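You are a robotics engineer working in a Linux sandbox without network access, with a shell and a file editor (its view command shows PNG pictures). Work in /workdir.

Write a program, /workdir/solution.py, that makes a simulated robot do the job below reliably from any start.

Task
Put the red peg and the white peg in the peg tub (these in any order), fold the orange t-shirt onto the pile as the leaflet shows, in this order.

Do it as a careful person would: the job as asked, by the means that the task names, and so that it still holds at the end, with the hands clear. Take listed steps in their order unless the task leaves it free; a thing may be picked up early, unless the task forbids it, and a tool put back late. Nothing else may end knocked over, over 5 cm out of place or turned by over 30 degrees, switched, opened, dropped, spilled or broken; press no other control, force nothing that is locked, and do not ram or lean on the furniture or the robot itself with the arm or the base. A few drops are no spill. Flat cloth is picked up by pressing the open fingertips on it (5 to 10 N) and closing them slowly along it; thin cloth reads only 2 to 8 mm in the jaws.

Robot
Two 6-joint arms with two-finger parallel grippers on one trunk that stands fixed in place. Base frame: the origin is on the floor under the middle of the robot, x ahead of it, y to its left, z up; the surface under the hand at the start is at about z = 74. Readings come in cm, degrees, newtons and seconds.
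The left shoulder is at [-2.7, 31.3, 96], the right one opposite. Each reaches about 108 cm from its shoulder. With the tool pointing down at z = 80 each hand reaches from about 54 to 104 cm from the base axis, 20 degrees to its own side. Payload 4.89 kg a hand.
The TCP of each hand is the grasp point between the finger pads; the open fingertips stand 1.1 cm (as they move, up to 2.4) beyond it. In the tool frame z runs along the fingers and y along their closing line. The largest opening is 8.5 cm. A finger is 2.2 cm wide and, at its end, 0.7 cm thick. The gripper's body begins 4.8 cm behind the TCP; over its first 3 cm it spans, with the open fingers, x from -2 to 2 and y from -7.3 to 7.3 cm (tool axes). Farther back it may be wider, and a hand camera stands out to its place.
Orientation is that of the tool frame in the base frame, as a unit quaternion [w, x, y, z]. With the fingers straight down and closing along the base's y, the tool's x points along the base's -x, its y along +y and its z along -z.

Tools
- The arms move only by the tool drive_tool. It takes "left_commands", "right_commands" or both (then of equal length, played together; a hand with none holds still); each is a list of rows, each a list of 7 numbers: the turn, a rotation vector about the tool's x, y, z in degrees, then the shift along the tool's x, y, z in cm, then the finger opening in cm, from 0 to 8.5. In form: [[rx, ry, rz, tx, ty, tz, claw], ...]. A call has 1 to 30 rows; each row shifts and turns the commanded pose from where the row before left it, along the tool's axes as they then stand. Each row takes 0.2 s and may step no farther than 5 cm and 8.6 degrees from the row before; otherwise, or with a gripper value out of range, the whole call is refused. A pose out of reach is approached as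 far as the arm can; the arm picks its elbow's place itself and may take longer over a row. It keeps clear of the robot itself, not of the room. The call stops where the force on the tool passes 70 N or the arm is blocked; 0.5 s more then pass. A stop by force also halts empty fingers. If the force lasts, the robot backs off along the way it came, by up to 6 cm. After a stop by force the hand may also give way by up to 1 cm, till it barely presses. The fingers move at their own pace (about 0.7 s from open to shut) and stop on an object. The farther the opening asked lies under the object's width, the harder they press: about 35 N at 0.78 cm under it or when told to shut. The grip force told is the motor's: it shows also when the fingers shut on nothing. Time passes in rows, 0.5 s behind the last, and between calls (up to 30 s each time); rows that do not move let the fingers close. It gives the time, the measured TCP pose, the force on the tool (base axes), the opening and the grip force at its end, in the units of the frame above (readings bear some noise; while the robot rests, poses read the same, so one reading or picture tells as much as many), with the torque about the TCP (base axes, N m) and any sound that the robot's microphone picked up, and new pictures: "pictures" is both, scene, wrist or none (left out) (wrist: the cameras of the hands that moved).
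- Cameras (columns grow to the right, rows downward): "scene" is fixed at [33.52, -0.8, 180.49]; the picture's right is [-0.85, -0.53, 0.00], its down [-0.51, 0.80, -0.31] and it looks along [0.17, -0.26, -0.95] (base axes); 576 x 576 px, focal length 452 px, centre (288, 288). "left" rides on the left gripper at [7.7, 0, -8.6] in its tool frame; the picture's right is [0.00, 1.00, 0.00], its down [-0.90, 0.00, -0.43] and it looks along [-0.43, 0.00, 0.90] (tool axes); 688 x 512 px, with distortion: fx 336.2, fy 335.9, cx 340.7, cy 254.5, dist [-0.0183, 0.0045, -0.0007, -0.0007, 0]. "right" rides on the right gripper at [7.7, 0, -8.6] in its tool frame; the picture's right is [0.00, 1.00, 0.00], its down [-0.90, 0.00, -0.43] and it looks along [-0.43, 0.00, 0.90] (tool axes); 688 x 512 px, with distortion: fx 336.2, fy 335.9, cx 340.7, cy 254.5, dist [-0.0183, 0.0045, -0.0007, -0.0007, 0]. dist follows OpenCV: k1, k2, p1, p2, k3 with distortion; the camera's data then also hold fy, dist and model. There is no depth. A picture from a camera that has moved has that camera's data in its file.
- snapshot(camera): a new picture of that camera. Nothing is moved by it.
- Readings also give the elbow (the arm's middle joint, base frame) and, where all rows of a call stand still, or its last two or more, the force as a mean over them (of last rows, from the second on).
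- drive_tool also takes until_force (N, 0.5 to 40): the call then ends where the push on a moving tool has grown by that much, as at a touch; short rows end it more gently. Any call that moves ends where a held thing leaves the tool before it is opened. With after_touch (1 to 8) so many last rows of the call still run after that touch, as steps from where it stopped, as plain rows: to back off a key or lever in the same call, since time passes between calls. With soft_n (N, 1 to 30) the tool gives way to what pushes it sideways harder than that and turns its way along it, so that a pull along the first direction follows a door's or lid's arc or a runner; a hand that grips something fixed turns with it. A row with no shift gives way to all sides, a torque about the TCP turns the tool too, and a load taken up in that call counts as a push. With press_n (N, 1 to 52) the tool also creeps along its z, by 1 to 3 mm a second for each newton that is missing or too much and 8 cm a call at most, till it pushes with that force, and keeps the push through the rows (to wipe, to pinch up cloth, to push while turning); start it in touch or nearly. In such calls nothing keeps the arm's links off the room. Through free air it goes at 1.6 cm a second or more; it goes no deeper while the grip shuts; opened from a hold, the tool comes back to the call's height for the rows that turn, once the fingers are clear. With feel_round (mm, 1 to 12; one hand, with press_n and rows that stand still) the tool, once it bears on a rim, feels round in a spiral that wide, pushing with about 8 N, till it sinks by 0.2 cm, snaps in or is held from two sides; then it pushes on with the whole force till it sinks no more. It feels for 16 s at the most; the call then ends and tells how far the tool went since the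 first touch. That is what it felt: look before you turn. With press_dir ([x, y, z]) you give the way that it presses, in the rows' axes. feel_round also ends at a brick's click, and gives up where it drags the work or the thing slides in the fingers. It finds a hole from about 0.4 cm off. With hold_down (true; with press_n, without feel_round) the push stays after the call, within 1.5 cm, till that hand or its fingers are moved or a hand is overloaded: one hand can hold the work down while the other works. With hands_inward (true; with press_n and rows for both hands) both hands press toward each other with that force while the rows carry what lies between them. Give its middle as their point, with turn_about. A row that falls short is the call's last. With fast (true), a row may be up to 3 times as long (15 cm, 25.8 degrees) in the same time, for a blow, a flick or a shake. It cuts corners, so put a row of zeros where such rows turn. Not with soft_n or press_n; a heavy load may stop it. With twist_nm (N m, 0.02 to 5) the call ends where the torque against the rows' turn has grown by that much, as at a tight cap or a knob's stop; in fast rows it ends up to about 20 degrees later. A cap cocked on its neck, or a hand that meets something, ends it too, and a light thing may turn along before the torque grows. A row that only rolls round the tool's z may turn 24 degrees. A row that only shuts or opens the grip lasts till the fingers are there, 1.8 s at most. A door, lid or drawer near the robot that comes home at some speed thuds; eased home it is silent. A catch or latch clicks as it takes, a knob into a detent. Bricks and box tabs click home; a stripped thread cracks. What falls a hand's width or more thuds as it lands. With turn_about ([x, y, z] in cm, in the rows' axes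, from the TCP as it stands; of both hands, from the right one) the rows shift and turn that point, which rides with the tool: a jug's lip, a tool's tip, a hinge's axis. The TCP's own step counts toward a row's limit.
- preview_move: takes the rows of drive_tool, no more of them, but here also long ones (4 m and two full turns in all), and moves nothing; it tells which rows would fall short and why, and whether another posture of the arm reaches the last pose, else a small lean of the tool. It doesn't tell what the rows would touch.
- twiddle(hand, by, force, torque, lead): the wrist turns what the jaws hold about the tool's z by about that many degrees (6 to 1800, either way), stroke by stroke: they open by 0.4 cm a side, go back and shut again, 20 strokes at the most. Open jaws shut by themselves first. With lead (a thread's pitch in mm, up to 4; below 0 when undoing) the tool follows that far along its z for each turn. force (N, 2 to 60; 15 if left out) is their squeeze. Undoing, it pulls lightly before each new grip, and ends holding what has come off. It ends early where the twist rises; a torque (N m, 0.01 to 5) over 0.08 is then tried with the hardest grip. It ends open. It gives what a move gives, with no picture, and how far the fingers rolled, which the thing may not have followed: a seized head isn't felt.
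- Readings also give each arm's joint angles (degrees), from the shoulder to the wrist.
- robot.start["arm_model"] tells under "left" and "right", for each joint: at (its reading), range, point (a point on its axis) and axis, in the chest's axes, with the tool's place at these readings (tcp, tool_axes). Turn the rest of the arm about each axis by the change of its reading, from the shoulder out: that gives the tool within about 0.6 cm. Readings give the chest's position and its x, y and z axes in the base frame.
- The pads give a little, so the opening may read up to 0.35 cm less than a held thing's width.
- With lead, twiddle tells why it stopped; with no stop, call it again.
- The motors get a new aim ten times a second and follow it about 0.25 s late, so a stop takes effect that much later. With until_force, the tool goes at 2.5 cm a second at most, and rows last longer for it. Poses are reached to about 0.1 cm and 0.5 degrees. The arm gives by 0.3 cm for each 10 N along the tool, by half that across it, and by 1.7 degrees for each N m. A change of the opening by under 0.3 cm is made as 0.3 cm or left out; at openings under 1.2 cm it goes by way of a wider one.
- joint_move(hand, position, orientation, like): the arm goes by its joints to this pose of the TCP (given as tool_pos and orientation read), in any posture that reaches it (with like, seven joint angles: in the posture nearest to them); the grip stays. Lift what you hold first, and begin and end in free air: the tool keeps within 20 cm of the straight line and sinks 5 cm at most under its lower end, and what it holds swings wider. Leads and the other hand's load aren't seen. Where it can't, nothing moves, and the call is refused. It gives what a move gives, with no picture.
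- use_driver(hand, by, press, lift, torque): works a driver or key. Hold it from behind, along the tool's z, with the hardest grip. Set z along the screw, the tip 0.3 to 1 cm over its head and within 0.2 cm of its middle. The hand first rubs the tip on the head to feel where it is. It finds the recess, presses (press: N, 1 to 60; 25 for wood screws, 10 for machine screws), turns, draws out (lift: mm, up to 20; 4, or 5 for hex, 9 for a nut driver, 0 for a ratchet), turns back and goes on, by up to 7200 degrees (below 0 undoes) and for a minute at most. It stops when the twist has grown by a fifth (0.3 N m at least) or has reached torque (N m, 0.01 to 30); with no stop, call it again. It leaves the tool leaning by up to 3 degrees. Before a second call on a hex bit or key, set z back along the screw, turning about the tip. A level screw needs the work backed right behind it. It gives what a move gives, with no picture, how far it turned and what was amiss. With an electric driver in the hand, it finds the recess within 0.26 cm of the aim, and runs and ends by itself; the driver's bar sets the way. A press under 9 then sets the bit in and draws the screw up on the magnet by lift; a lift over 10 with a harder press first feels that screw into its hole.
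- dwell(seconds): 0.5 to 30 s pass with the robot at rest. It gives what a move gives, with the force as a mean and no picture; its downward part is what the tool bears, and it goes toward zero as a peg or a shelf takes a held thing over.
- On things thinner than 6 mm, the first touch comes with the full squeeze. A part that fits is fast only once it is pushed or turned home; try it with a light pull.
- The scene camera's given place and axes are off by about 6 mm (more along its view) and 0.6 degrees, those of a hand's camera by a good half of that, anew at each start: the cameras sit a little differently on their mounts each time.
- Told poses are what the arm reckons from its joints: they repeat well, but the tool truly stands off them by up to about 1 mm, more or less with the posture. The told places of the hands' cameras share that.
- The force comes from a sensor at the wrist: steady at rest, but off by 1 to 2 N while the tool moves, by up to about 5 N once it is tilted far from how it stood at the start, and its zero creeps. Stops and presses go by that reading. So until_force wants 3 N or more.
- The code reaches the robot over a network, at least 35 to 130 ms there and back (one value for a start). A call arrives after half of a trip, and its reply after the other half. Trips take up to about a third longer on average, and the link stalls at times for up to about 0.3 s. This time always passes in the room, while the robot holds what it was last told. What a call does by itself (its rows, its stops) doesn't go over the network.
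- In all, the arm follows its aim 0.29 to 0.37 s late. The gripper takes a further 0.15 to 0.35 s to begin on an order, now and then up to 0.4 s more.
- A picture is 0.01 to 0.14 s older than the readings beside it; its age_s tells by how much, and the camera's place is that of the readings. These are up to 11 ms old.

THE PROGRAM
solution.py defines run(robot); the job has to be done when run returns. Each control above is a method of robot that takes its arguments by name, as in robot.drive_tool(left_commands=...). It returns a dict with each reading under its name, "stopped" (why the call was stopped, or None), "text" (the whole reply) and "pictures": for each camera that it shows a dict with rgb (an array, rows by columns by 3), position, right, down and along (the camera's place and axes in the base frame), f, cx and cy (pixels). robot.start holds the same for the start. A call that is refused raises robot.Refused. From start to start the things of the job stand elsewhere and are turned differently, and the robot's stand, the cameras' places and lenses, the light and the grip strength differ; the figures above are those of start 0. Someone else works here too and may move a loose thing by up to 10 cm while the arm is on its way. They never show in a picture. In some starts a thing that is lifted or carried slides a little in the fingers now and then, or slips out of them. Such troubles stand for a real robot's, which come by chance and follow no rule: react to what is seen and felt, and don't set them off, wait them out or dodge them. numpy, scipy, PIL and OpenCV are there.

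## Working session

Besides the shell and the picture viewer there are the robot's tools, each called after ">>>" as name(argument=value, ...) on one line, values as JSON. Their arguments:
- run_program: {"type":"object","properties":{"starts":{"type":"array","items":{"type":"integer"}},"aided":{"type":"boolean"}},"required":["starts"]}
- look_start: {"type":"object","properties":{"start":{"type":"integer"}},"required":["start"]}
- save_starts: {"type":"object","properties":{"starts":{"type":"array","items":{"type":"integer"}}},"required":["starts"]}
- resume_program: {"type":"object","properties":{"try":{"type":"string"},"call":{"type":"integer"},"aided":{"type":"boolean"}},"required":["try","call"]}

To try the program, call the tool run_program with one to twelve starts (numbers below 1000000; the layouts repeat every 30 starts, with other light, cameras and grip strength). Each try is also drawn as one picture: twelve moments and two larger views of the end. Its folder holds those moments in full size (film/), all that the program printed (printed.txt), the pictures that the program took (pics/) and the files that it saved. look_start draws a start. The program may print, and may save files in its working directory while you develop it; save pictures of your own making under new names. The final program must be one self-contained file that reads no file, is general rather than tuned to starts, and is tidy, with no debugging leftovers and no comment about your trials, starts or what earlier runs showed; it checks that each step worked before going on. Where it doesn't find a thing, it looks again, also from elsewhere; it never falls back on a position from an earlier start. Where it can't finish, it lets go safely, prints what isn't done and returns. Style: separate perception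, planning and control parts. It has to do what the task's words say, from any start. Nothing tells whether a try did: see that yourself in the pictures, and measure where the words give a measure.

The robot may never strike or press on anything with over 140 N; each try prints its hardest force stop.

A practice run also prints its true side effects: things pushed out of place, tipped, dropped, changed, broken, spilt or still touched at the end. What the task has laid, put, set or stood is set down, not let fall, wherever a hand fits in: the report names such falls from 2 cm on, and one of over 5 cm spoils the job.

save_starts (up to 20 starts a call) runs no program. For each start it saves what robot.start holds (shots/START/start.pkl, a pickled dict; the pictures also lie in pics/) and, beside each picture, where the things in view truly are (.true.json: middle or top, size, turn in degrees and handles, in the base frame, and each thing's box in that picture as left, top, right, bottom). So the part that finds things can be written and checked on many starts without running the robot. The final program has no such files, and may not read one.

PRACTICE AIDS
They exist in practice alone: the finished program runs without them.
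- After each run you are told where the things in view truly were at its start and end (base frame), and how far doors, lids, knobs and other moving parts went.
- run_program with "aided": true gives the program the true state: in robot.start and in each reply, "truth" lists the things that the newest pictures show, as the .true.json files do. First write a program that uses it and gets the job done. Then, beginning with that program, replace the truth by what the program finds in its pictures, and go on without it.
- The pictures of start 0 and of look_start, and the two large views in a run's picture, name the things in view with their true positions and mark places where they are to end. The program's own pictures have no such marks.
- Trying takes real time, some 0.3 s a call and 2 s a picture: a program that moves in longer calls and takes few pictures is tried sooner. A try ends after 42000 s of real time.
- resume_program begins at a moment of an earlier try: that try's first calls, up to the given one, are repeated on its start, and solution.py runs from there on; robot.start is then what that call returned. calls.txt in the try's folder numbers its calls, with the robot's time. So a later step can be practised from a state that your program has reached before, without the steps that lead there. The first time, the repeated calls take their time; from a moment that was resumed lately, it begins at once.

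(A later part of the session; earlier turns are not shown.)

```bash
cd /workdir; cat src/20_perception.py
```

```text
# ---------------------------------------------------------------- perception: maps and masks

PIXEL = 0.2
FINGER_ROW = 298
# Ranges of hue, and the least saturation and brightness.
COLOURS = {'orange': (10, 36, 0.40, 0.12), 'yellow': (39, 66, 0.42, 0.2), 'blue': (204, 232, 0.33, 0.08),
           'red': (-22, 9, 0.42, 0.15)}


def disc(radius):
    size = 2 * int(round(radius / PIXEL)) + 1
    return cv2.getStructuringElement(cv2.MORPH_ELLIPSE, (size, size))


def morph(mask, how, radius):
    return cv2.morphologyEx(mask.astype(np.uint8), how, disc(radius)) > 0


def filled(mask):
    outlines = cv2.findContours(mask.astype(np.uint8), cv2.RETR_EXTERNAL, cv2.CHAIN_APPROX_NONE)[0]
    return cv2.drawContours(np.zeros(mask.shape, np.uint8), outlines, -1, 1, -1) > 0


def area(mask):
    return np.count_nonzero(mask) * PIXEL ** 2


def hull(points):
    return cv2.convexHull(np.float32(points))[:, 0].astype(float)


class TopView:
    """A picture redrawn as a map of the level plane at some height over the table."""

    def __init__(self, picture, centre, half, height):
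        steps = np.arange(half, -half, -PIXEL)
        self.grid = np.stack(np.meshgrid(centre[0] + steps, centre[1] + steps, indexing='ij'), -1)
        rays = np.dstack([self.grid, np.full(self.grid.shape[:2], height)]) - picture['position']
        depth = np.maximum(rays @ picture['along'], 1e-3)
        x, y = rays @ picture['right'] / depth, rays @ picture['down'] / depth
        k1, k2, p1, p2, k3 = picture.get('dist', (0,) * 5)
        r2 = np.minimum(x * x + y * y, 4)
        gain = 1 + r2 * (k1 + r2 * (k2 + r2 * k3))
        column = picture['cx'] + picture['f'] * (x * gain + 2 * p1 * x * y + p2 * (r2 + 2 * x * x))
        row = picture['cy'] + picture.get('fy', picture['f']) * (y * gain + p1 * (r2 + 2 * y * y) + 2 * p2 * x * y)
        rows, columns = picture['rgb'].shape[:2]
        self.seen = ((r2 < 4) & (column >= 0) & (column <= columns - 1) & (row >= 0)
                     & (row <= (FINGER_ROW if picture['on_hand'] else rows - 1)))
        rgb = cv2.remap(picture['rgb'], np.float32(column), np.float32(row), cv2.INTER_LINEAR,
                        borderMode=cv2.BORDER_REPLICATE)
        self.rgb = cv2.GaussianBlur(np.float32(rgb) / 255, (0, 0), 0.7)
        self.hue, self.saturation, self.brightness = cv2.split(cv2.cvtColor(self.rgb, cv2.COLOR_RGB2HSV))

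    def colour(self, name):
        low, high, saturation, brightness = COLOURS[name]
        return (self.seen & ((self.hue - low) % 360 < high - low)
                & (self.saturation > saturation) & (self.brightness > brightness))

    def white_marks(self):
        """From 0 to 1: how much paler each point is than what lies round it."""
        pale = np.uint8(255 * self.rgb.min(-1))
        ground = cv2.medianBlur(pale, len(disc(3.2)))
        return np.clip((np.float32(pale) - ground) / (0.2 * np.percentile(pale[self.seen], 98) + 1), 0, 1)

    def patch(self, colour, least):
        """The mask of the largest patch of a colour with its holes filled; None if it is under least square cm."""
        mask = filled(morph(morph(self.colour(colour), cv2.MORPH_CLOSE, 0.4), cv2.MORPH_OPEN, 0.4))
        count, labels, stats, _ = cv2.connectedComponentsWithStats(mask.astype(np.uint8))
        if count > 1:
            mask = labels == 1 + stats[1:, cv2.CC_STAT_AREA].argmax()
        return mask if area(mask) >= least else None

    def whole(self, mask):
        """Whether a thing lies all within what the picture shows."""
        unseen = ~self.seen
        unseen[[0, -1]] = unseen[:, [0, -1]] = True
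        return not (morph(mask, cv2.MORPH_DILATE, 0.4) & unseen).any()

    def match(self, evidence, outline, angles, reach):
        """The frame, within reach of the map's middle, in which an outline best holds the evidence
        and has none round about it; and how well it does so, from 0 to 1."""
        size = int((np.linalg.norm(outline, axis=1).max() + 1.2) / PIXEL)
        seen = np.float32(self.seen)
        evidence = np.float32(evidence) * seen
        allowed = np.linalg.norm(self.grid - self.grid.mean((0, 1)), axis=-1) < reach
        best = (None, -1.0)
        for angle in angles:
            corners = (size - Frame(0, angle).outer(outline) / PIXEL)[:, ::-1]
            inside = cv2.fillPoly(np.zeros((2 * size + 1,) * 2, np.uint8), [np.int32(corners * 16)], 1, shift=4)
            round_about = morph(inside, cv2.MORPH_DILATE, 1.0) & ~morph(inside, cv2.MORPH_DILATE, 0.2)
            means = []
            for zone in np.float32([inside, round_about]):
                total, shown = (cv2.filter2D(image, -1, zone / zone.sum(), borderType=cv2.BORDER_CONSTANT)[allowed]
                                for image in (evidence, seen))
                means.append(total / np.maximum(shown, max(0.1, 0.6 * shown.max())))
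            score = means[0] - means[1]
            if score.max() > best[1]:
                best = (Frame(self.grid[allowed][score.argmax()], float(angle)), float(score.max()))
        return best


# ---------------------------------------------------------------- perception: the things

PILE_HEIGHT, TUB_HEIGHT, TUB_FLOOR, PEG_HEIGHT = 4.2, 5.0, 0.4, 1.6
PEG_OUTLINE = np.array([(4.2, 0.3), (3.2, 0.65), (0, 0.75), (-4.2, 1.0), (-4.2, 0.65), (-0.8, 0.2), (-0.8, -0.2),
                        (-4.2, -0.65), (-4.2, -1.0), (0, -0.75), (3.2, -0.65), (4.2, -0.3)])


def find_layout(picture):
    """From the scene camera: the middles of the pile and of the heap, and a frame on the table's edge."""
    view = TopView(picture, (50, -10), 75, 3.0)
    masks = [view.patch(colour, 120) for colour in ('blue', 'orange')]
    if any(mask is None for mask in masks):
        return None
    pile, heap = (view.grid[mask].mean(0) for mask in masks)
    frame = table_frame(picture, pile, round(heading(heap - pile)) - 90, 25)
    return frame and (pile, heap, frame)


def table_frame(picture, pile, angle, spread):
    """A frame on the table's near edge, in front of the pile: the sharpest straight step from floor to top."""
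    view = TopView(picture, Frame(pile, angle).outer([0, 15]), 48, 0.0)
    red, green, blue = cv2.split(view.rgb)
    greenness = (green - (red + blue) / 2) / (red + green + blue + 0.05)
    bare = view.seen & (np.abs(Frame(pile, angle).local(view.grid) - [15, 20]) < [16, 12]).all(-1)
    if not bare.any():
        return None
    likeness = 1 + np.clip((greenness - np.median(greenness[bare])) / 0.025, -1, 0)
    likeness[~view.seen] = np.nan
    inward = np.arange(-28, -8, PIXEL)
    band = np.stack(np.meshgrid(inward, np.arange(-18, 50, 0.5), indexing='ij'), -1)
    best = (0.35, None)
    for trial in angle + np.arange(-spread, spread + 0.1, 0.5):
        cells = np.float32(view.grid[0, 0] - Frame(pile, trial).outer(band)) / PIXEL
        strip = cv2.remap(likeness, cells[..., 1], cells[..., 0], cv2.INTER_NEAREST, borderValue=np.nan)
        steps = convolve1d(strip, np.repeat([1, -1], 5) / 5, axis=0, mode='constant', cval=np.nan)
        score = np.nansum(steps, 1) / np.maximum(np.isfinite(steps).sum(1), 50)
        if score.max() > best[0]:
            best = (score.max(), Frame(Frame(pile, trial).outer([inward[score.argmax()] + PIXEL / 2, 10]), trial))
    return best[1]


def upright_box(points, angle, height):
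    """The box round some points whose sides follow their outline, headed within 45 degrees of angle."""
    outline = hull(points)
    edges = np.roll(outline, -1, 0) - outline
    lengths, headings = np.linalg.norm(edges, axis=1), np.array([heading(edge) for edge in edges])
    angle += wrap(cv2.minAreaRect(np.float32(points))[2] - angle, 90)
    for _ in range(3):
        off = wrap(headings - angle, 90)
        angle += np.average(off, weights=lengths * (np.abs(off) < 8) + 1e-6)
    low, high = np.percentile(Frame(0, angle).local(points), [0.1, 99.9], axis=0)
    return Box(Frame(Frame(0, angle).outer((low + high) / 2), angle), (high - low) / 2 + PIXEL / 2, height)


def find_box(picture, near, colour, least, height):
    view = TopView(picture, near, 28, height)
    mask = view.patch(colour, least)
    return upright_box(view.grid[mask], 0.0, height) if mask is not None and view.whole(mask) else None


def find_pile(picture, near):
    """The pile's box, with its rounded edges, which lie in shade."""
    pile = find_box(picture, near, 'blue', 150, PILE_HEIGHT)
    return pile and replace(pile, half=pile.half + [0.8, 0.55])


def find_tub(picture, near):
    """The tub's box, headed along its length."""
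    tub = find_box(picture, near, 'yellow', 80, TUB_HEIGHT)
    if tub and tub.half[1] > tub.half[0]:
        return Box(Frame(tub.frame.origin, tub.frame.angle + 90), tub.half[::-1], tub.height)
    return tub


def tub_shift(picture, tub):
    """How far the tub stands from where it was, by a picture that shows a part of it."""
    view = TopView(picture, tub.frame.origin, 22, tub.height)
    mask = view.patch('yellow', 25)
    if mask is None:
        return None
    frame, score = view.match(mask, tub.frame.local(tub.corners), tub.frame.angle + np.arange(-45, 46, 5), 12)
    return frame.origin - tub.frame.origin if score > 0.6 else None


def find_peg(picture, colour, near, reach, floor, angles=range(0, 360, 8)):
    """The frame of a peg that lies on a level floor, within reach of a point."""
    view = TopView(picture, near, reach + 6, floor + 0.8 * PEG_HEIGHT)
    if not view.seen.any():
        return None
    evidence = view.colour('red') if colour == 'red' else view.white_marks() * (view.saturation < 0.4)
    frame, _ = view.match(evidence, PEG_OUTLINE, angles, reach)
    frame, score = view.match(evidence, PEG_OUTLINE, frame.angle + np.arange(-6, 7, 2), reach)
    return frame if score > 0.45 else None


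def peg_in_tub(picture, colour, tub):
    view = TopView(picture, tub.frame.origin, 10, TUB_FLOOR + PEG_HEIGHT)
    white = view.seen & (view.saturation < 0.38) & (view.brightness > 0.25)
    inside = (np.abs(tub.frame.local(view.grid)) < tub.half - 0.8).all(-1)
    return area((view.colour('red') if colour == 'red' else white) & inside) > 3.5


# ---------------------------------------------------------------- perception: the shirt

def find_shirt(picture, near, height):
    """The points that the shirt covers, if it is all in view."""
    view = TopView(picture, near, 38, height)
    mask = view.patch('orange', 150)
    return view.grid[mask] if mask is not None and view.whole(mask) else None


def shows_print(picture, near, height):
    view = TopView(picture, near, 38, height)
    mask = view.patch('orange', 150)
    return mask is not None and area(morph(mask & ~view.colour('orange'), cv2.MORPH_OPEN, 0.6)) > 15


def common(points, others):
    return points[np.isin(points @ [1, 1j], others @ [1, 1j])]


def extreme(points, direction):
    """The middle of the few points that lie farthest in a direction."""
    along = points @ unit(direction)
    return points[along > along.max() - 0.25].mean(0)


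def extents(points, axis, stations):
    """The least and the greatest other coordinate of the points at each station along an axis."""
    rows = [points[np.abs(points[:, axis] - station) < 0.3, 1 - axis] for station in stations]
    return np.array([(row.min(), row.max()) if len(row) else (np.nan, np.nan) for row in rows]).T


def straight_line(x, y):
    """The slope and offset of the line that most of the points follow."""
    x, y = x[np.isfinite(y)], y[np.isfinite(y)]
    if len(x) < 8:
        raise Trouble('the shirt has no straight side')
    line = np.polyfit(x, y, 1)
    for scale in (1.0, 0.5, 0.3, 0.3):
        line = np.polyfit(x, y, 1, w=1 / (1 + ((y - np.polyval(line, x)) / scale) ** 2))
    return line


def sleeve_ends(points):
    """The two ends of a heap's longest diameter, the left one first."""
    outline = hull(points)
    gaps = cdist(outline, outline)
    return sorted(outline[list(np.unravel_index(gaps.argmax(), gaps.shape))], key=lambda p: -p[1])


class Outline:
    """The shirt seen from above, in a frame that runs from the middle of its near end along its middle line.
    Its sides are straight for so far from that end. With a guide, only one side is: the one that lies
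    so far to the left of the middle line."""

    def __init__(self, points, angle, straight, guide=None):
        self.frame = Frame(points.mean(0), angle)
        for _ in range(4):
            local = self.frame.local(points)
            near = np.percentile(local[:, 0], 2) - 0.5
            stations = np.arange(near + 3, min(near + straight, local[:, 0].max() - 4), 0.5)
            right, left = extents(local, 0, stations)
            middle = (left + right) / 2 if guide is None else (left if guide > 0 else right) - guide
            slope, offset = straight_line(stations, middle)
            self.frame = Frame(self.frame.outer([near, offset + slope * near]),
                               self.frame.angle + np.degrees(np.arctan(slope)))
        self.width = float(np.nanmedian(left - right))
        near_end = extents(self.frame.local(points), 1, np.arange(-7, 7.1, 0.5))[0]
        self.frame.origin = self.frame.outer([np.nanmedian(near_end), 0])
        self.points = self.frame.local(points)
        self.length = float(self.points[:, 0].max())

    def corner(self, side):
        """A corner of the near end: where its line meets that of the side."""
        edge = extents(self.points, 0, np.arange(1.5, 4.6, 0.5))[int(side > 0)]
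        edge = np.nanmedian(edge)
        return np.array([np.nanmedian(extents(self.points, 1, edge - side * np.arange(1, 3.1, 0.5))[0]), edge])

    def lies_open(self):
        """Whether the body is spread with both shoulders out, whatever the sleeves do."""
        shoulders = extents(self.points, 1, np.array([-0.3, -0.2, 0.2, 0.3]) * self.width)[1]
        sides = extents(self.points, 0, np.arange(2, 0.6 * self.width))
        return bool(self.length > 1.27 * self.width and shoulders.min() > 1.2 * self.width
                    and np.abs(np.abs(sides) - self.width / 2).max() < 1.3)
```

```bash
cd /workdir; cat src/30_routes.py
```

```text
# ---------------------------------------------------------------- planning: routes for the arms

TRAVEL_HEIGHT = 20.0
PITCHES = np.arange(-52, 53, 4.0)
# Leans, outward from the shoulder and across: a moderate one any way, a strong one only outward.
LEANS = np.array([(i + j / 2, j * 0.866) for i, j in product(range(-7, 8), repeat=2)]) * 11.0
LEANS = LEANS[np.linalg.norm(LEANS, axis=1) < np.where(LEANS[:, 0] > 1.7 * np.abs(LEANS[:, 1]), 73, 51)]

Stage = namedtuple('Stage', 'spots cost centres radii steady')
Choice = namedtuple('Choice', 'cost yaw skew keys')


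@dataclass
class Key:
    """A place that the fingertips pass, turned by so much since the hold; as the cloth is flipped over
    (from 0 to 1), so is the hold's skew. The planner picks the lean: any ('free'), one about the
    closing line ('level') or the wished one ('fixed'), and changes it the less the steadier the key is."""
    point: np.ndarray
    height: float
    turn: float = 0.0
    flip: float = 0.0
    wish: np.ndarray = (0.0, 0.0)
    mode: str = 'free'
    steady: float = 1.0


@dataclass
class Hold:
    """A place where a hand takes hold, the heading along which it closes, and by how much that may be skewed.
    With a tilt, the finger on the side of that heading stands lower than the other."""
    point: np.ndarray
    height: float
    closing: float
    opening: float
    slack: float = 45.0
    tilt: float = 0.0
    hover: float = 6.0

    def key(self, above, steady):
        return Key(self.point, self.height + above, wish=-self.tilt * towards(self.closing), mode='level', steady=steady)


@dataclass
class Move:
    """One way to do a step: a hold for each hand, the named legs that follow (name: hand: keys),
    where it leaves the thing, and how much less it is liked than the best way."""
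    holds: dict
    legs: dict
    result: Frame
    penalty: float = 0.0
    senses: tuple = (1, -1)


@dataclass
class Plan:
    """A move with the spots of each hand for each leg, beginning with 'travel' and 'down'."""
    move: Move
    legs: dict
    cost: float


class Router:
    """Finds yaws and leans that keep both arms in reach, a gap apart and clear of the boxes.
    A hand with nothing to do rests so far outward."""

    def __init__(self, arms, boxes, gap, outward):
        self.arms, self.boxes, self.gap, self.outward = arms, boxes, gap, outward

    def options(self, hand, key, yaw):
        """The spots that serve a key, with their costs and spheres."""
        arm, wish, across = self.arms[hand], np.asarray(key.wish, float), towards(yaw + 90)
        leans = {'fixed': wish[None], 'level': PITCHES[:, None] * towards(yaw) + wish @ across * across,
                 'free': LEANS @ Frame(0, arm.bearing(key.point)).axes}[key.mode]
        spots = np.column_stack([np.tile([*key.point, key.height, yaw], (len(leans), 1)), leans])
        cost, centres, radii = arm.posture(spots)
        cost += (np.linalg.norm(leans - wish, axis=1) / 30) ** 2
        bulk, reach = centres[:, :-FINGER_SPHERES], radii[:-FINGER_SPHERES]
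        hits = bulk[:, :, 2] < reach + 1.0
        for box in self.boxes:
            hits |= np.hypot(box.distance(bulk[:, :, :2]), np.maximum(0, bulk[:, :, 2] - box.height)) < reach + 0.7
        fine = np.isfinite(cost) & ~hits.any(1)
        return Stage(spots[fine], cost[fine], centres[fine], radii, key.steady)

    @staticmethod
    def change(before, after):
        leans = (Frame(0, stage.spots[0, 3]).local(stage.spots[:, 4:]) for stage in (before, after))
        return after.steady * (cdist(*leans) / 20) ** 2

    def alone(self, stages):
        """The least cost of one arm's way if the other arm weren't there."""
        if any(len(stage.spots) == 0 for stage in stages):
            return np.inf
        cost = stages[0].cost
        for before, after in zip(stages, stages[1:]):
            cost = (cost[:, None] + self.change(before, after)).min(0) + after.cost
        return cost.min()

    def crowding(self, left, right):
        count = len(left.radii)
        gap = cdist(left.centres.reshape(-1, 3), right.centres.reshape(-1, 3)).reshape(len(left.spots), count, -1, count)
        gap = ((gap - left.radii).min(3) - left.radii[:, None]).min(1)
        return np.where(gap < self.gap, np.inf, (np.maximum(0, self.gap + 3 - gap) / 2) ** 2)

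    def together(self, left, right):
        """The cheapest ways of both arms through their stages: the cost and each arm's spots."""
        cost, trail = np.zeros((1, 1)), []
        for k in range(1, len(left)):
            by_left = cost[:, None, :] + self.change(left[k - 1], left[k])[:, :, None]
            by_right = by_left.min(0)[:, :, None] + self.change(right[k - 1], right[k])[None]
            trail.append((by_left.argmin(0), by_right.argmin(1)))
            cost = by_right.min(1) + left[k].cost[:, None] + right[k].cost + self.crowding(left[k], right[k])
            if not np.isfinite(cost).any():
                return np.inf, None
        i, j = np.unravel_index(cost.argmin(), cost.shape)
        spots = []
        for k in range(len(left) - 1, 0, -1):
            spots.append((left[k].spots[i], right[k].spots[j]))
            from_left, from_right = trail[k - 1]
            j = from_right[i, j]
            i = from_left[i, j]
        return cost.min(), dict(zip(HANDS, np.array(spots[::-1]).transpose(1, 0, 2)))

    def untwist(self, tips, sense):
        """Places that take two hands round each other, from tips till each is on its own side."""
        line = tips[0, :2] - tips[1, :2]
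        twist = wrap(heading(line) - self.arms['left'].ahead - 90)
        if abs(twist) > 150 and twist * sense < 0:
            twist += 360 * sense
        count = int(max(0, abs(twist) - 45) / 18 + 0.99)
        middle, height = tips[:, :2].mean(0), np.maximum(tips[:, 2], TRAVEL_HEIGHT)
        places = [np.column_stack([tips[:, :2], height])] if count or (tips[:, 2] < 13).any() else []
        for k in range(1, count + 1):
            half = towards(heading(line) - np.sign(twist) * 18 * k) * max(np.linalg.norm(line) / 2, min(13, 7 + 1.5 * k))
            places.append(np.column_stack([[middle + half, middle - half], height]))
        return places

    def way(self, start, goal, sense):
        """Places of both hands' fingertips between start and goal."""
        first, last = self.untwist(start, sense), self.untwist(goal, sense)[::-1]
        p, q = ([start] + first)[-1], (last + [goal])[0]
        count = max(2, int(np.linalg.norm(q - p, axis=1).max() / 14) + 1)
        between = [p + (q - p) * k / count for k in range(1, count)]
        for place in between:
            place[:, 2] = np.maximum(place[:, 2], TRAVEL_HEIGHT)
        return np.array(first + between + last)

    def ranked(self, hand, start, way, choices):
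        """The five best of one arm's choices, each with its least cost, its own cost and its stages."""
        first = choices[0].keys[0]
        gone = np.cumsum(np.linalg.norm(np.diff([start[:3], *way, [*first.point, first.height]], axis=0), axis=1) + 3)
        found = []
        for cost, yaw, skew, keys in choices:
            work = [self.options(hand, key, yaw + key.turn - 2 * skew * key.flip) for key in keys]
            if np.isfinite(self.alone(work)):
                yaws = start[3] + (yaw - start[3]) * gone / gone[-1]
                stages = [Stage(start[None], np.zeros(1), None, None, 1.0)]
                stages += [self.options(hand, Key(tip[:2], tip[2], steady=0.5), y) for tip, y in zip(way, yaws)]
                found.append((cost + self.alone(stages + work), cost, stages + work))
        return sorted((entry for entry in found if np.isfinite(entry[0])), key=lambda entry: entry[0])[:5]

    def solve(self, start, choices, names, senses):
        """The cost and the spots for each leg; names tells to which leg each of the choices' keys belongs."""
        best = (np.inf, None)
        here = np.array([start[hand][:3] for hand in HANDS])
        goal = np.array([[*choices[hand][0].keys[0].point, choices[hand][0].keys[0].height] for hand in HANDS])
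        for way in {way.tobytes(): way for way in (self.way(here, goal, sense) for sense in senses)}.values():
            ranked = [self.ranked(hand, start[hand], way[:, k], choices[hand]) for k, hand in enumerate(HANDS)]
            for left, right in sorted(product(*ranked), key=lambda pair: pair[0][0] + pair[1][0])[:10]:
                if left[0] + right[0] > best[0] - 1:
                    break
                cost, spots = self.together(left[2], right[2])
                if cost + left[1] + right[1] < best[0]:
                    labels = np.array(['travel'] * len(way) + names)
                    best = (cost + left[1] + right[1],
                            {name: {hand: spots[hand][labels == name] for hand in HANDS} for name in dict.fromkeys(labels)})
        return best

    @staticmethod
    def staying(spot, count=1):
        return [Choice(0.0, spot[3], 0.0, [Key(spot[:2], spot[2], wish=spot[4:], mode='fixed', steady=0.5)] * count)]

    def travel(self, start, goals):
        """The legs that take the empty hands to goals, and a hand without one to rest; None if there are none."""
        choices = {hand: self.staying(goals.get(hand, self.arms[hand].rest(self.outward))) for hand in HANDS}
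        return self.solve(start, choices, ['travel'], (1, -1))[1]

    @staticmethod
    def refined(move):
        """The legs with keys put into their long stretches, but for those that go at a set pace."""
        last = {hand: hold.key(0, 1) for hand, hold in move.holds.items()}
        legs = {}
        for name, leg in move.legs.items():
            legs[name] = {hand: [] for hand in leg}
            for keys in zip(*leg.values()):
                length = max(np.hypot(np.linalg.norm(key.point - last[hand].point), key.height - last[hand].height)
                             + abs(key.turn - last[hand].turn) / 8 for hand, key in zip(leg, keys))
                count = 1 if keys[0].steady >= 30 else int(length / 12) + 1
                for hand, key in zip(leg, keys):
                    lines = {field: np.linspace(getattr(last[hand], field), getattr(key, field), count + 1)
                             for field in ('point', 'height', 'turn', 'flip', 'wish')}
                    legs[name][hand] += [replace(key, **{field: line[k] for field, line in lines.items()})
                                         for k in range(1, count + 1)]
                    last[hand] = key
        return legs

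    def plan(self, start, move):
        """A plan for the move, or None."""
        legs = self.refined(move)
        names = ['travel', 'down'] + [name for name, leg in legs.items() for _ in next(iter(leg.values()))]
        choices = {hand: self.staying(arm.rest(self.outward), len(names)) for hand, arm in self.arms.items()}
        for hand, hold in move.holds.items():
            keys = [hold.key(hold.hover, 0.5), hold.key(0, 30)] + [key for leg in legs.values() for key in leg[hand]]
            bearing, choices[hand] = self.arms[hand].bearing(hold.point), []
            for skew, quarter in product(np.unique(np.linspace(-hold.slack, hold.slack, 7)), (90, -90)):
                roll = wrap(hold.closing + quarter + skew - bearing)
                cost = (5 * skew / max(hold.slack, 30)) ** 2 + (roll / 130) ** 2
                choices[hand].append(Choice(cost, bearing + roll, skew, keys))
        cost, spots = self.solve(start, choices, names, move.senses)
        if spots is None:
            return None
        for name in spots.keys() - {'travel'}:
            spots[name] = {hand: spots[name][hand] for hand in move.holds}
        return Plan(move, spots, cost + move.penalty)

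    def best_plan(self, start, moves):
        """The best plan for any of the moves, or None. A move is skipped once an easy plan for a better one is found."""
        best = None
        for move in sorted(moves, key=lambda move: move.penalty):
            if best is None or best.cost > move.penalty + 8:
                plan = self.plan(start, move)
                if plan and (best is None or plan.cost < best.cost):
                    best = plan
        return best

    def viewpoints(self, hands, centre, radius, height):
        """Hands and spots from which the hand's camera sees a disc over its fingers, the steepest first."""
        for lean, hand in product((-10, 0, 8, 16, 24, 32, 40), hands):
            yaw = self.arms[hand].bearing(centre)
            spot = np.array([0, 0, 0, yaw, *(lean * towards(yaw))])
            tcp, turn = tool_poses(spot)
            slant = np.radians(lean + 10.5)
            away = max(24, radius * (2.5 * np.cos(slant) + np.sin(slant)))
            camera = np.append(centre - away * np.sin(slant) * towards(yaw), height + away * np.cos(slant))
            spot[:3] = camera - turn[0] @ HAND_CAMERA - tcp[0]
            spot[2] = max(spot[2], 14)
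            if self.arms[hand].posture(spot)[0][0] < 1:
                yield hand, spot
```

```bash
cd /workdir; cat src/35_moves.py
```

```text
# ---------------------------------------------------------------- planning: the moves of the job
# Each function yields the ways to do one step. A hold on cloth leaves the point under its inner finger
# between the fingertips, so that is the point which a fold takes to its mirror image.

PEG_OPENING, PEG_CARRY = 4.2, 7.5
SLEEVE_SPAN, HEM_SPAN = 41.0, 28.0
SWING = [(-14, 44), (0, 44), (0, 44), (0, 44), (0, 31), (-5, 20), (-11, 13)]
LEAST_FLAP = 2.5


def peg_moves(peg, floor, tub, slot):
    """Takes a peg to one side of the tub (slot: 1 or -1) and lowers it."""
    hold = Hold(peg.origin, floor + 0.25, peg.angle + 90, PEG_OPENING, slack=0, hover=7)
    place = tub.frame.outer([0, 1.5 * slot])
    for hand, skew, tilt in product(HANDS, (0, 25, -25), (0, 14)):
        turn = wrap(tub.frame.angle + skew - peg.angle, 180)
        keys = [Key(point, height, by, wish=(tilt, 0), mode='level', steady=steady) for point, height, by, steady in
                ((peg.origin, PEG_CARRY, 0, 25), (place, PEG_CARRY, turn, 25), (place, 1.2, turn, 30))]
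        yield Move({hand: hold}, {'carry': {hand: keys[:2]}, 'lower': {hand: keys[2:]}}, Frame(place, 0),
                   (abs(skew) + tilt) / 4)


def abreast(line, span, path, turn, **how):
    """Keys for both hands, a span apart across a frame's first axis; path: places along it, with heights."""
    return {hand: [Key(line.outer([along, SIDE[hand] * span / 2]), height, turn, **how) for along, height in path]
            for hand in HANDS}


def inner_point(hold):
    return hold.point - hold.opening / 2 * towards(hold.closing)


def sleeve_holds(points):
    ends = sleeve_ends(points)
    across = heading(ends[0] - ends[1])
    grips = [end + 2.7 * unit(points[np.linalg.norm(points - end, axis=1) < 4].mean(0) - end) for end in ends]
    return {hand: Hold(grip, 1.0, across + 90, 4.0, slack=90, hover=13) for hand, grip in zip(HANDS, grips)}, across


def sleeve_moves(points, middle):
    """Lifts the heap by the sleeves that stick out of it, spreads them and lays it with the hem nearest."""
    holds, across = sleeve_holds(points)
    turn = wrap(90 - across)
    for end, aside in ((24, 0), (20, 0), (20, 2), (17, 2)):
        line = Frame(np.array([end, middle - aside]), 0)
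        lift = abreast(line, 34, [(-14, 38)], turn)
        for hand, hold in holds.items():
            lift[hand].insert(0, Key(hold.point + 2 * SIDE[hand] * towards(across), 14))
        lay = abreast(line, SLEEVE_SPAN, [(-20, 36), (-18.5, 29), (-4.5, 14)], turn)
        for hand, keys in abreast(line, SLEEVE_SPAN - 2 * aside, [(0, 1.5)], turn).items():
            lay[hand] += keys
        spread = abreast(line, SLEEVE_SPAN + 4, [(-14, 38)], turn, steady=30)
        yield Move(holds, {'lift': lift, 'spread': spread, 'lay': lay}, line.moved([-16, 0]), 24 - end + 2 * aside)


def fetch_moves(points, middle):
    """Drags the heap by one sleeve to where both hands reach it well."""
    holds, _ = sleeve_holds(points)
    goal = np.array([13, middle - 3])
    for hand in HANDS:
        hold = holds['right']
        keys = [Key(hold.point, 5), Key(hold.point + goal - points.mean(0), 5),
                Key(hold.point + goal - points.mean(0), 1.5)]
        yield Move({hand: hold}, {'lay': {hand: keys}}, Frame(goal, 0))


def hem_moves(points, middle, hem):
    """Lifts the shirt by the corners of its hem, swings it out and draws it back flat, with the hem at a = hem."""
    corners = [extreme(points, (-1, 0.7 * SIDE[hand])) for hand in HANDS]
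    edge = Frame(0, heading(corners[0] - corners[1]) - 90)
    holds = {hand: Hold(corner + edge.outer([0.9, -1.4 * SIDE[hand]]), 0.7, edge.angle + 180, 2.2)
             for hand, corner in zip(HANDS, corners)}
    line, turn = Frame(np.array([0, middle]), 0), -wrap(edge.angle)
    for far in (28, 24, 21, 18):
        lift = abreast(line, HEM_SPAN, [(far - 16, 44)], turn)
        for hand, hold in holds.items():
            lift[hand].insert(0, Key(hold.point + edge.outer([5, 0]), 14))
        legs = {'lift': lift, 'back': abreast(line, HEM_SPAN, [(far - 28, 44)], turn),
                'swing': abreast(line.moved([far, 0]), HEM_SPAN, SWING, turn, steady=60),
                'lay': abreast(line, HEM_SPAN, [((far - 11 + hem) / 2, 6), (hem + 1, 1.2)], turn)}
        yield Move(holds, legs, line.moved([hem, 0]), 28 - far)


def flap_keys(hold, crease, high, end, loss, pull=0.0):
    """Keys that take a hold over a crease, given as a frame on it that heads the way of the fold.
    With a pull, the cloth is first dragged so far the other way, and the crease with it."""
    start = crease.local(inner_point(hold)) - [pull, 0]
    goal = np.array([-start[0] - 2 * pull - loss, start[1]])
    turn = -2 * wrap(hold.closing - crease.angle, 180) * V.get('mirror', 1)
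    turn = 0.0 if abs(turn) > 170 else turn
    lean = -V.get('lean', 25) * towards(crease.angle)
    keys = []
    if pull:
        keys += [Key(crease.outer(start + [pull + 1.5, 0]), 5, steady=2), Key(crease.outer(start + [2.4, 0]), 7.5, steady=2)]
    for angle in np.radians([50, 90, 130, 180][bool(pull):]):
        part = (1 - np.cos(angle)) / 2
        keys.append(Key(crease.outer(start + part * (goal - start)), 0.8 + part * (end - 0.8) + high * np.sin(angle),
                        part * turn, part, -lean * np.cos(angle), steady=2))
    return keys


def overhangs(shirt, side, half_width):
    """Lists of places on the shirt's edge from which its flap can be folded: at the hem and at the sleeve.
    In each, the best place is first."""
    points = shirt.points
    tip = extreme(points[points[:, 0] > 12], (0, side))
    stations = np.array([2.2, tip[0] - 3, tip[0] - 6])
    hem, *lower = np.column_stack([stations, extents(points, 0, stations)[int(side > 0)]])
    places = [[place for place in group if side * place[1] > half_width + LEAST_FLAP] for group in ([hem], [tip, *lower])]
    return [group for group in places if group]


def side_moves(shirt, side, half_width, pulls):
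    """Folds one side and its sleeve in, with both hands or else with one."""
    groups = overhangs(shirt, side, half_width)
    crease = Frame(shirt.frame.outer([0, side * half_width]), shirt.frame.angle - 90 * side)
    choices = [(places, 0) for places in product(*map(enumerate, groups))]
    if len(groups) > 1 and not any(pulls):
        choices += [(((0, groups[0][0]),), 40)]
    for (places, penalty), pull, order in product(choices, pulls, (HANDS, HANDS[::-1])):
        holds, keys = {}, {}
        for hand, (_, place) in zip(order, places):
            holds[hand] = Hold(shirt.frame.outer(place - [0, 0.8 * side]), 0.7, crease.angle + 180, 3.4, tilt=5)
            high = max(2.5, 0.62 * (abs(place[1]) - 2.5 - half_width))
            keys[hand] = flap_keys(holds[hand], crease, high, 1.6 + 0.4 * (place[0] > 12), 0.4, pull)
        yield Move(holds, {'lay': keys}, shirt.frame.moved(-pull * towards(crease.angle)),
                   penalty + pull + 12 * sum(rank for rank, _ in places))


def corner_hold(shirt, side, kind, height, opening):
    inset, closing = {'d': ((0.45 * opening - 0.2,) * 2, 180 - 45 * side), 'a': ((2.5 - opening / 2, 2.0), 180),
                      'e': ((2.2, 2.5 - opening / 2), 90 * side), 'b': ((1.0, 2.0), 90 * side)}[kind]
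    return Hold(shirt.frame.outer(shirt.corner(side) + np.multiply(inset, [1, -side])), height,
                shirt.frame.angle + closing, opening, slack=30, tilt=5 * (kind != 'b'))


def hem_up_moves(shirt, length):
    """Folds the hem up to the collar, so that the packet is so long."""
    holds = {hand: corner_hold(shirt, SIDE[hand], V.get('up', 'd'), 1.0, 3.4) for hand in HANDS}
    crease = Frame(shirt.frame.outer([shirt.length - length, 0]), shirt.frame.angle)
    for pull in V.get('pulls', (0, 6, 12, 17)):
        keys = {hand: flap_keys(hold, crease, V.get('arc', 9), 2.6, 1.0, pull) for hand, hold in holds.items()}
        yield Move(holds, {'lay': keys}, crease.moved(-pull * towards(crease.angle)), pull)


def spin_moves(packet, middle):
    """Turns the packet round on the table under the open fingertips, till its collar is nearest."""
    centre = packet.frame.outer([packet.length / 2, 0])
    goal = np.array([packet.length / 2 + 3, max(middle - 9, min(centre[1], middle))])
    for hand, turn, closing in product(HANDS, (180, -180), V.get('spinclose', (0, 90))):
        turn -= wrap(packet.frame.angle)
        hold = Hold(centre, 3.0, packet.frame.angle + closing, 8.5, slack=30)
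        keys = [Key(goal, 3.0, turn * part, mode='level', steady=10) for part in (0.25, 0.5, 0.75, 1)]
        yield Move({hand: hold}, {'spin': {hand: keys}}, Frame(goal + [packet.length / 2, 0], 180))


def stack_moves(packet, pile):
    """Lifts the packet by its fold and lays it on the pile collar first, which turns it over."""
    kind = V.get('tr', 'd')
    holds = {hand: corner_hold(packet, -SIDE[hand], kind, 1.4, 3.8) for hand in HANDS}
    start = packet.frame.local([inner_point(holds[hand]) for hand in HANDS])
    inset, span = start[:, 0].mean(), start[1, 1] - start[0, 1]
    hanging = packet.length - inset
    twist = wrap(pile.frame.angle - packet.frame.angle - 180)
    turns = (twist, twist - 360 * np.sign(twist)) if abs(twist) > 120 else (twist,)
    top = packet.frame.outer([inset + 7, 0])
    for turn, far in product(turns, (15, 12, 9.5)):
        path = [(far, hanging + 8.5), (far - 1.5 * (far > 10), hanging + 2.5), (min(4, far - 7), hanging - 3),
                (-4, 10), (inset - packet.length / 2, pile.height + 2.2)]
        legs = {'lift': {}, 'lay': {}}
        for hand, hold in holds.items():
            mirror = -2 * wrap(hold.closing - packet.frame.angle, 180) * (kind == 'd') * V.get('trmirror', 1)
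            out = SIDE[hand] * span / 2
            rise = [Key(packet.frame.outer([inset + 2, -out]), 10, mirror / 4, 0.25),
                    Key(packet.frame.outer([inset + 7, -out]), hanging + 7, mirror / 2, 0.5)]
            count = int(abs(turn) / 18)
            for part in np.arange(1, count + 1) / max(count, 1):
                line = Frame(top + 0.6 * part ** 2 * (pile.frame.outer([far, 0]) - top), packet.frame.angle + part * turn)
                rise.append(Key(line.outer([0, -out]), hanging + 9, mirror / 2 + part * turn, 0.5))
            legs['lift'][hand] = rise
            legs['lay'][hand] = [Key(pile.frame.outer([along, out]), height, turn + mirror * flip, flip,
                                     70 * (flip - 0.5) * towards(pile.frame.angle))
                                 for (along, height), flip in zip(path, (0.5, 0.6, 0.8, 1, 1))]
        yield Move(holds, legs, pile.frame.moved(-packet.length / 2 * towards(pile.frame.angle)), 2 * (15 - far),
                   (-int(np.sign(turn)),) if abs(turn) > 120 else (1, -1))


def turn_moves(packet, middle, arms):
    """Lifts the packet by its fold, turns it by a quarter and lays it back on the table."""
    holds = {hand: corner_hold(packet, SIDE[hand], V.get('tr', 'd'), 1.4, 3.8) for hand in HANDS}
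    start = packet.frame.local([inner_point(holds[hand]) for hand in HANDS])
    inset, span = start[:, 0].mean(), start[0, 1] - start[1, 1]
    hanging = packet.length - inset
    top = packet.frame.outer([inset + 7, 0])
    for angle, aside in product(arms['left'].ahead + np.array([90, -90]), (0, 8)):
        goal, turn = Frame(np.array([17, middle - aside]), angle), wrap(angle - packet.frame.angle)
        path = [(14, hanging + 4.3), (12.5, hanging - 1.7), (4, hanging - 7), (-4, 6), (inset - packet.length / 2, 2.2)]
        legs = {'lift': {}, 'lay': {}}
        for hand in HANDS:
            out = SIDE[hand] * span / 2
            rise = [Key(packet.frame.outer([inset + 2, out]), 10), Key(packet.frame.outer([inset + 7, out]), hanging + 5)]
            for part in np.linspace(0, 1, 6)[1:]:
                line = Frame(top + part * (goal.outer([12, 0]) - top), packet.frame.angle + part * turn)
                rise.append(Key(line.outer([0, out]), hanging + 5, part * turn))
            legs['lift'][hand] = rise
            legs['lay'][hand] = [Key(goal.outer([along, out]), height, turn) for along, height in path]
        yield Move(holds, legs, goal.moved(-packet.length / 2 * towards(angle)),
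                   aside / 4 + 3 * max(0, *(arms[hand].distance(goal.outer([-10, -7 * SIDE[hand]])) - 80 for hand in HANDS)))
```

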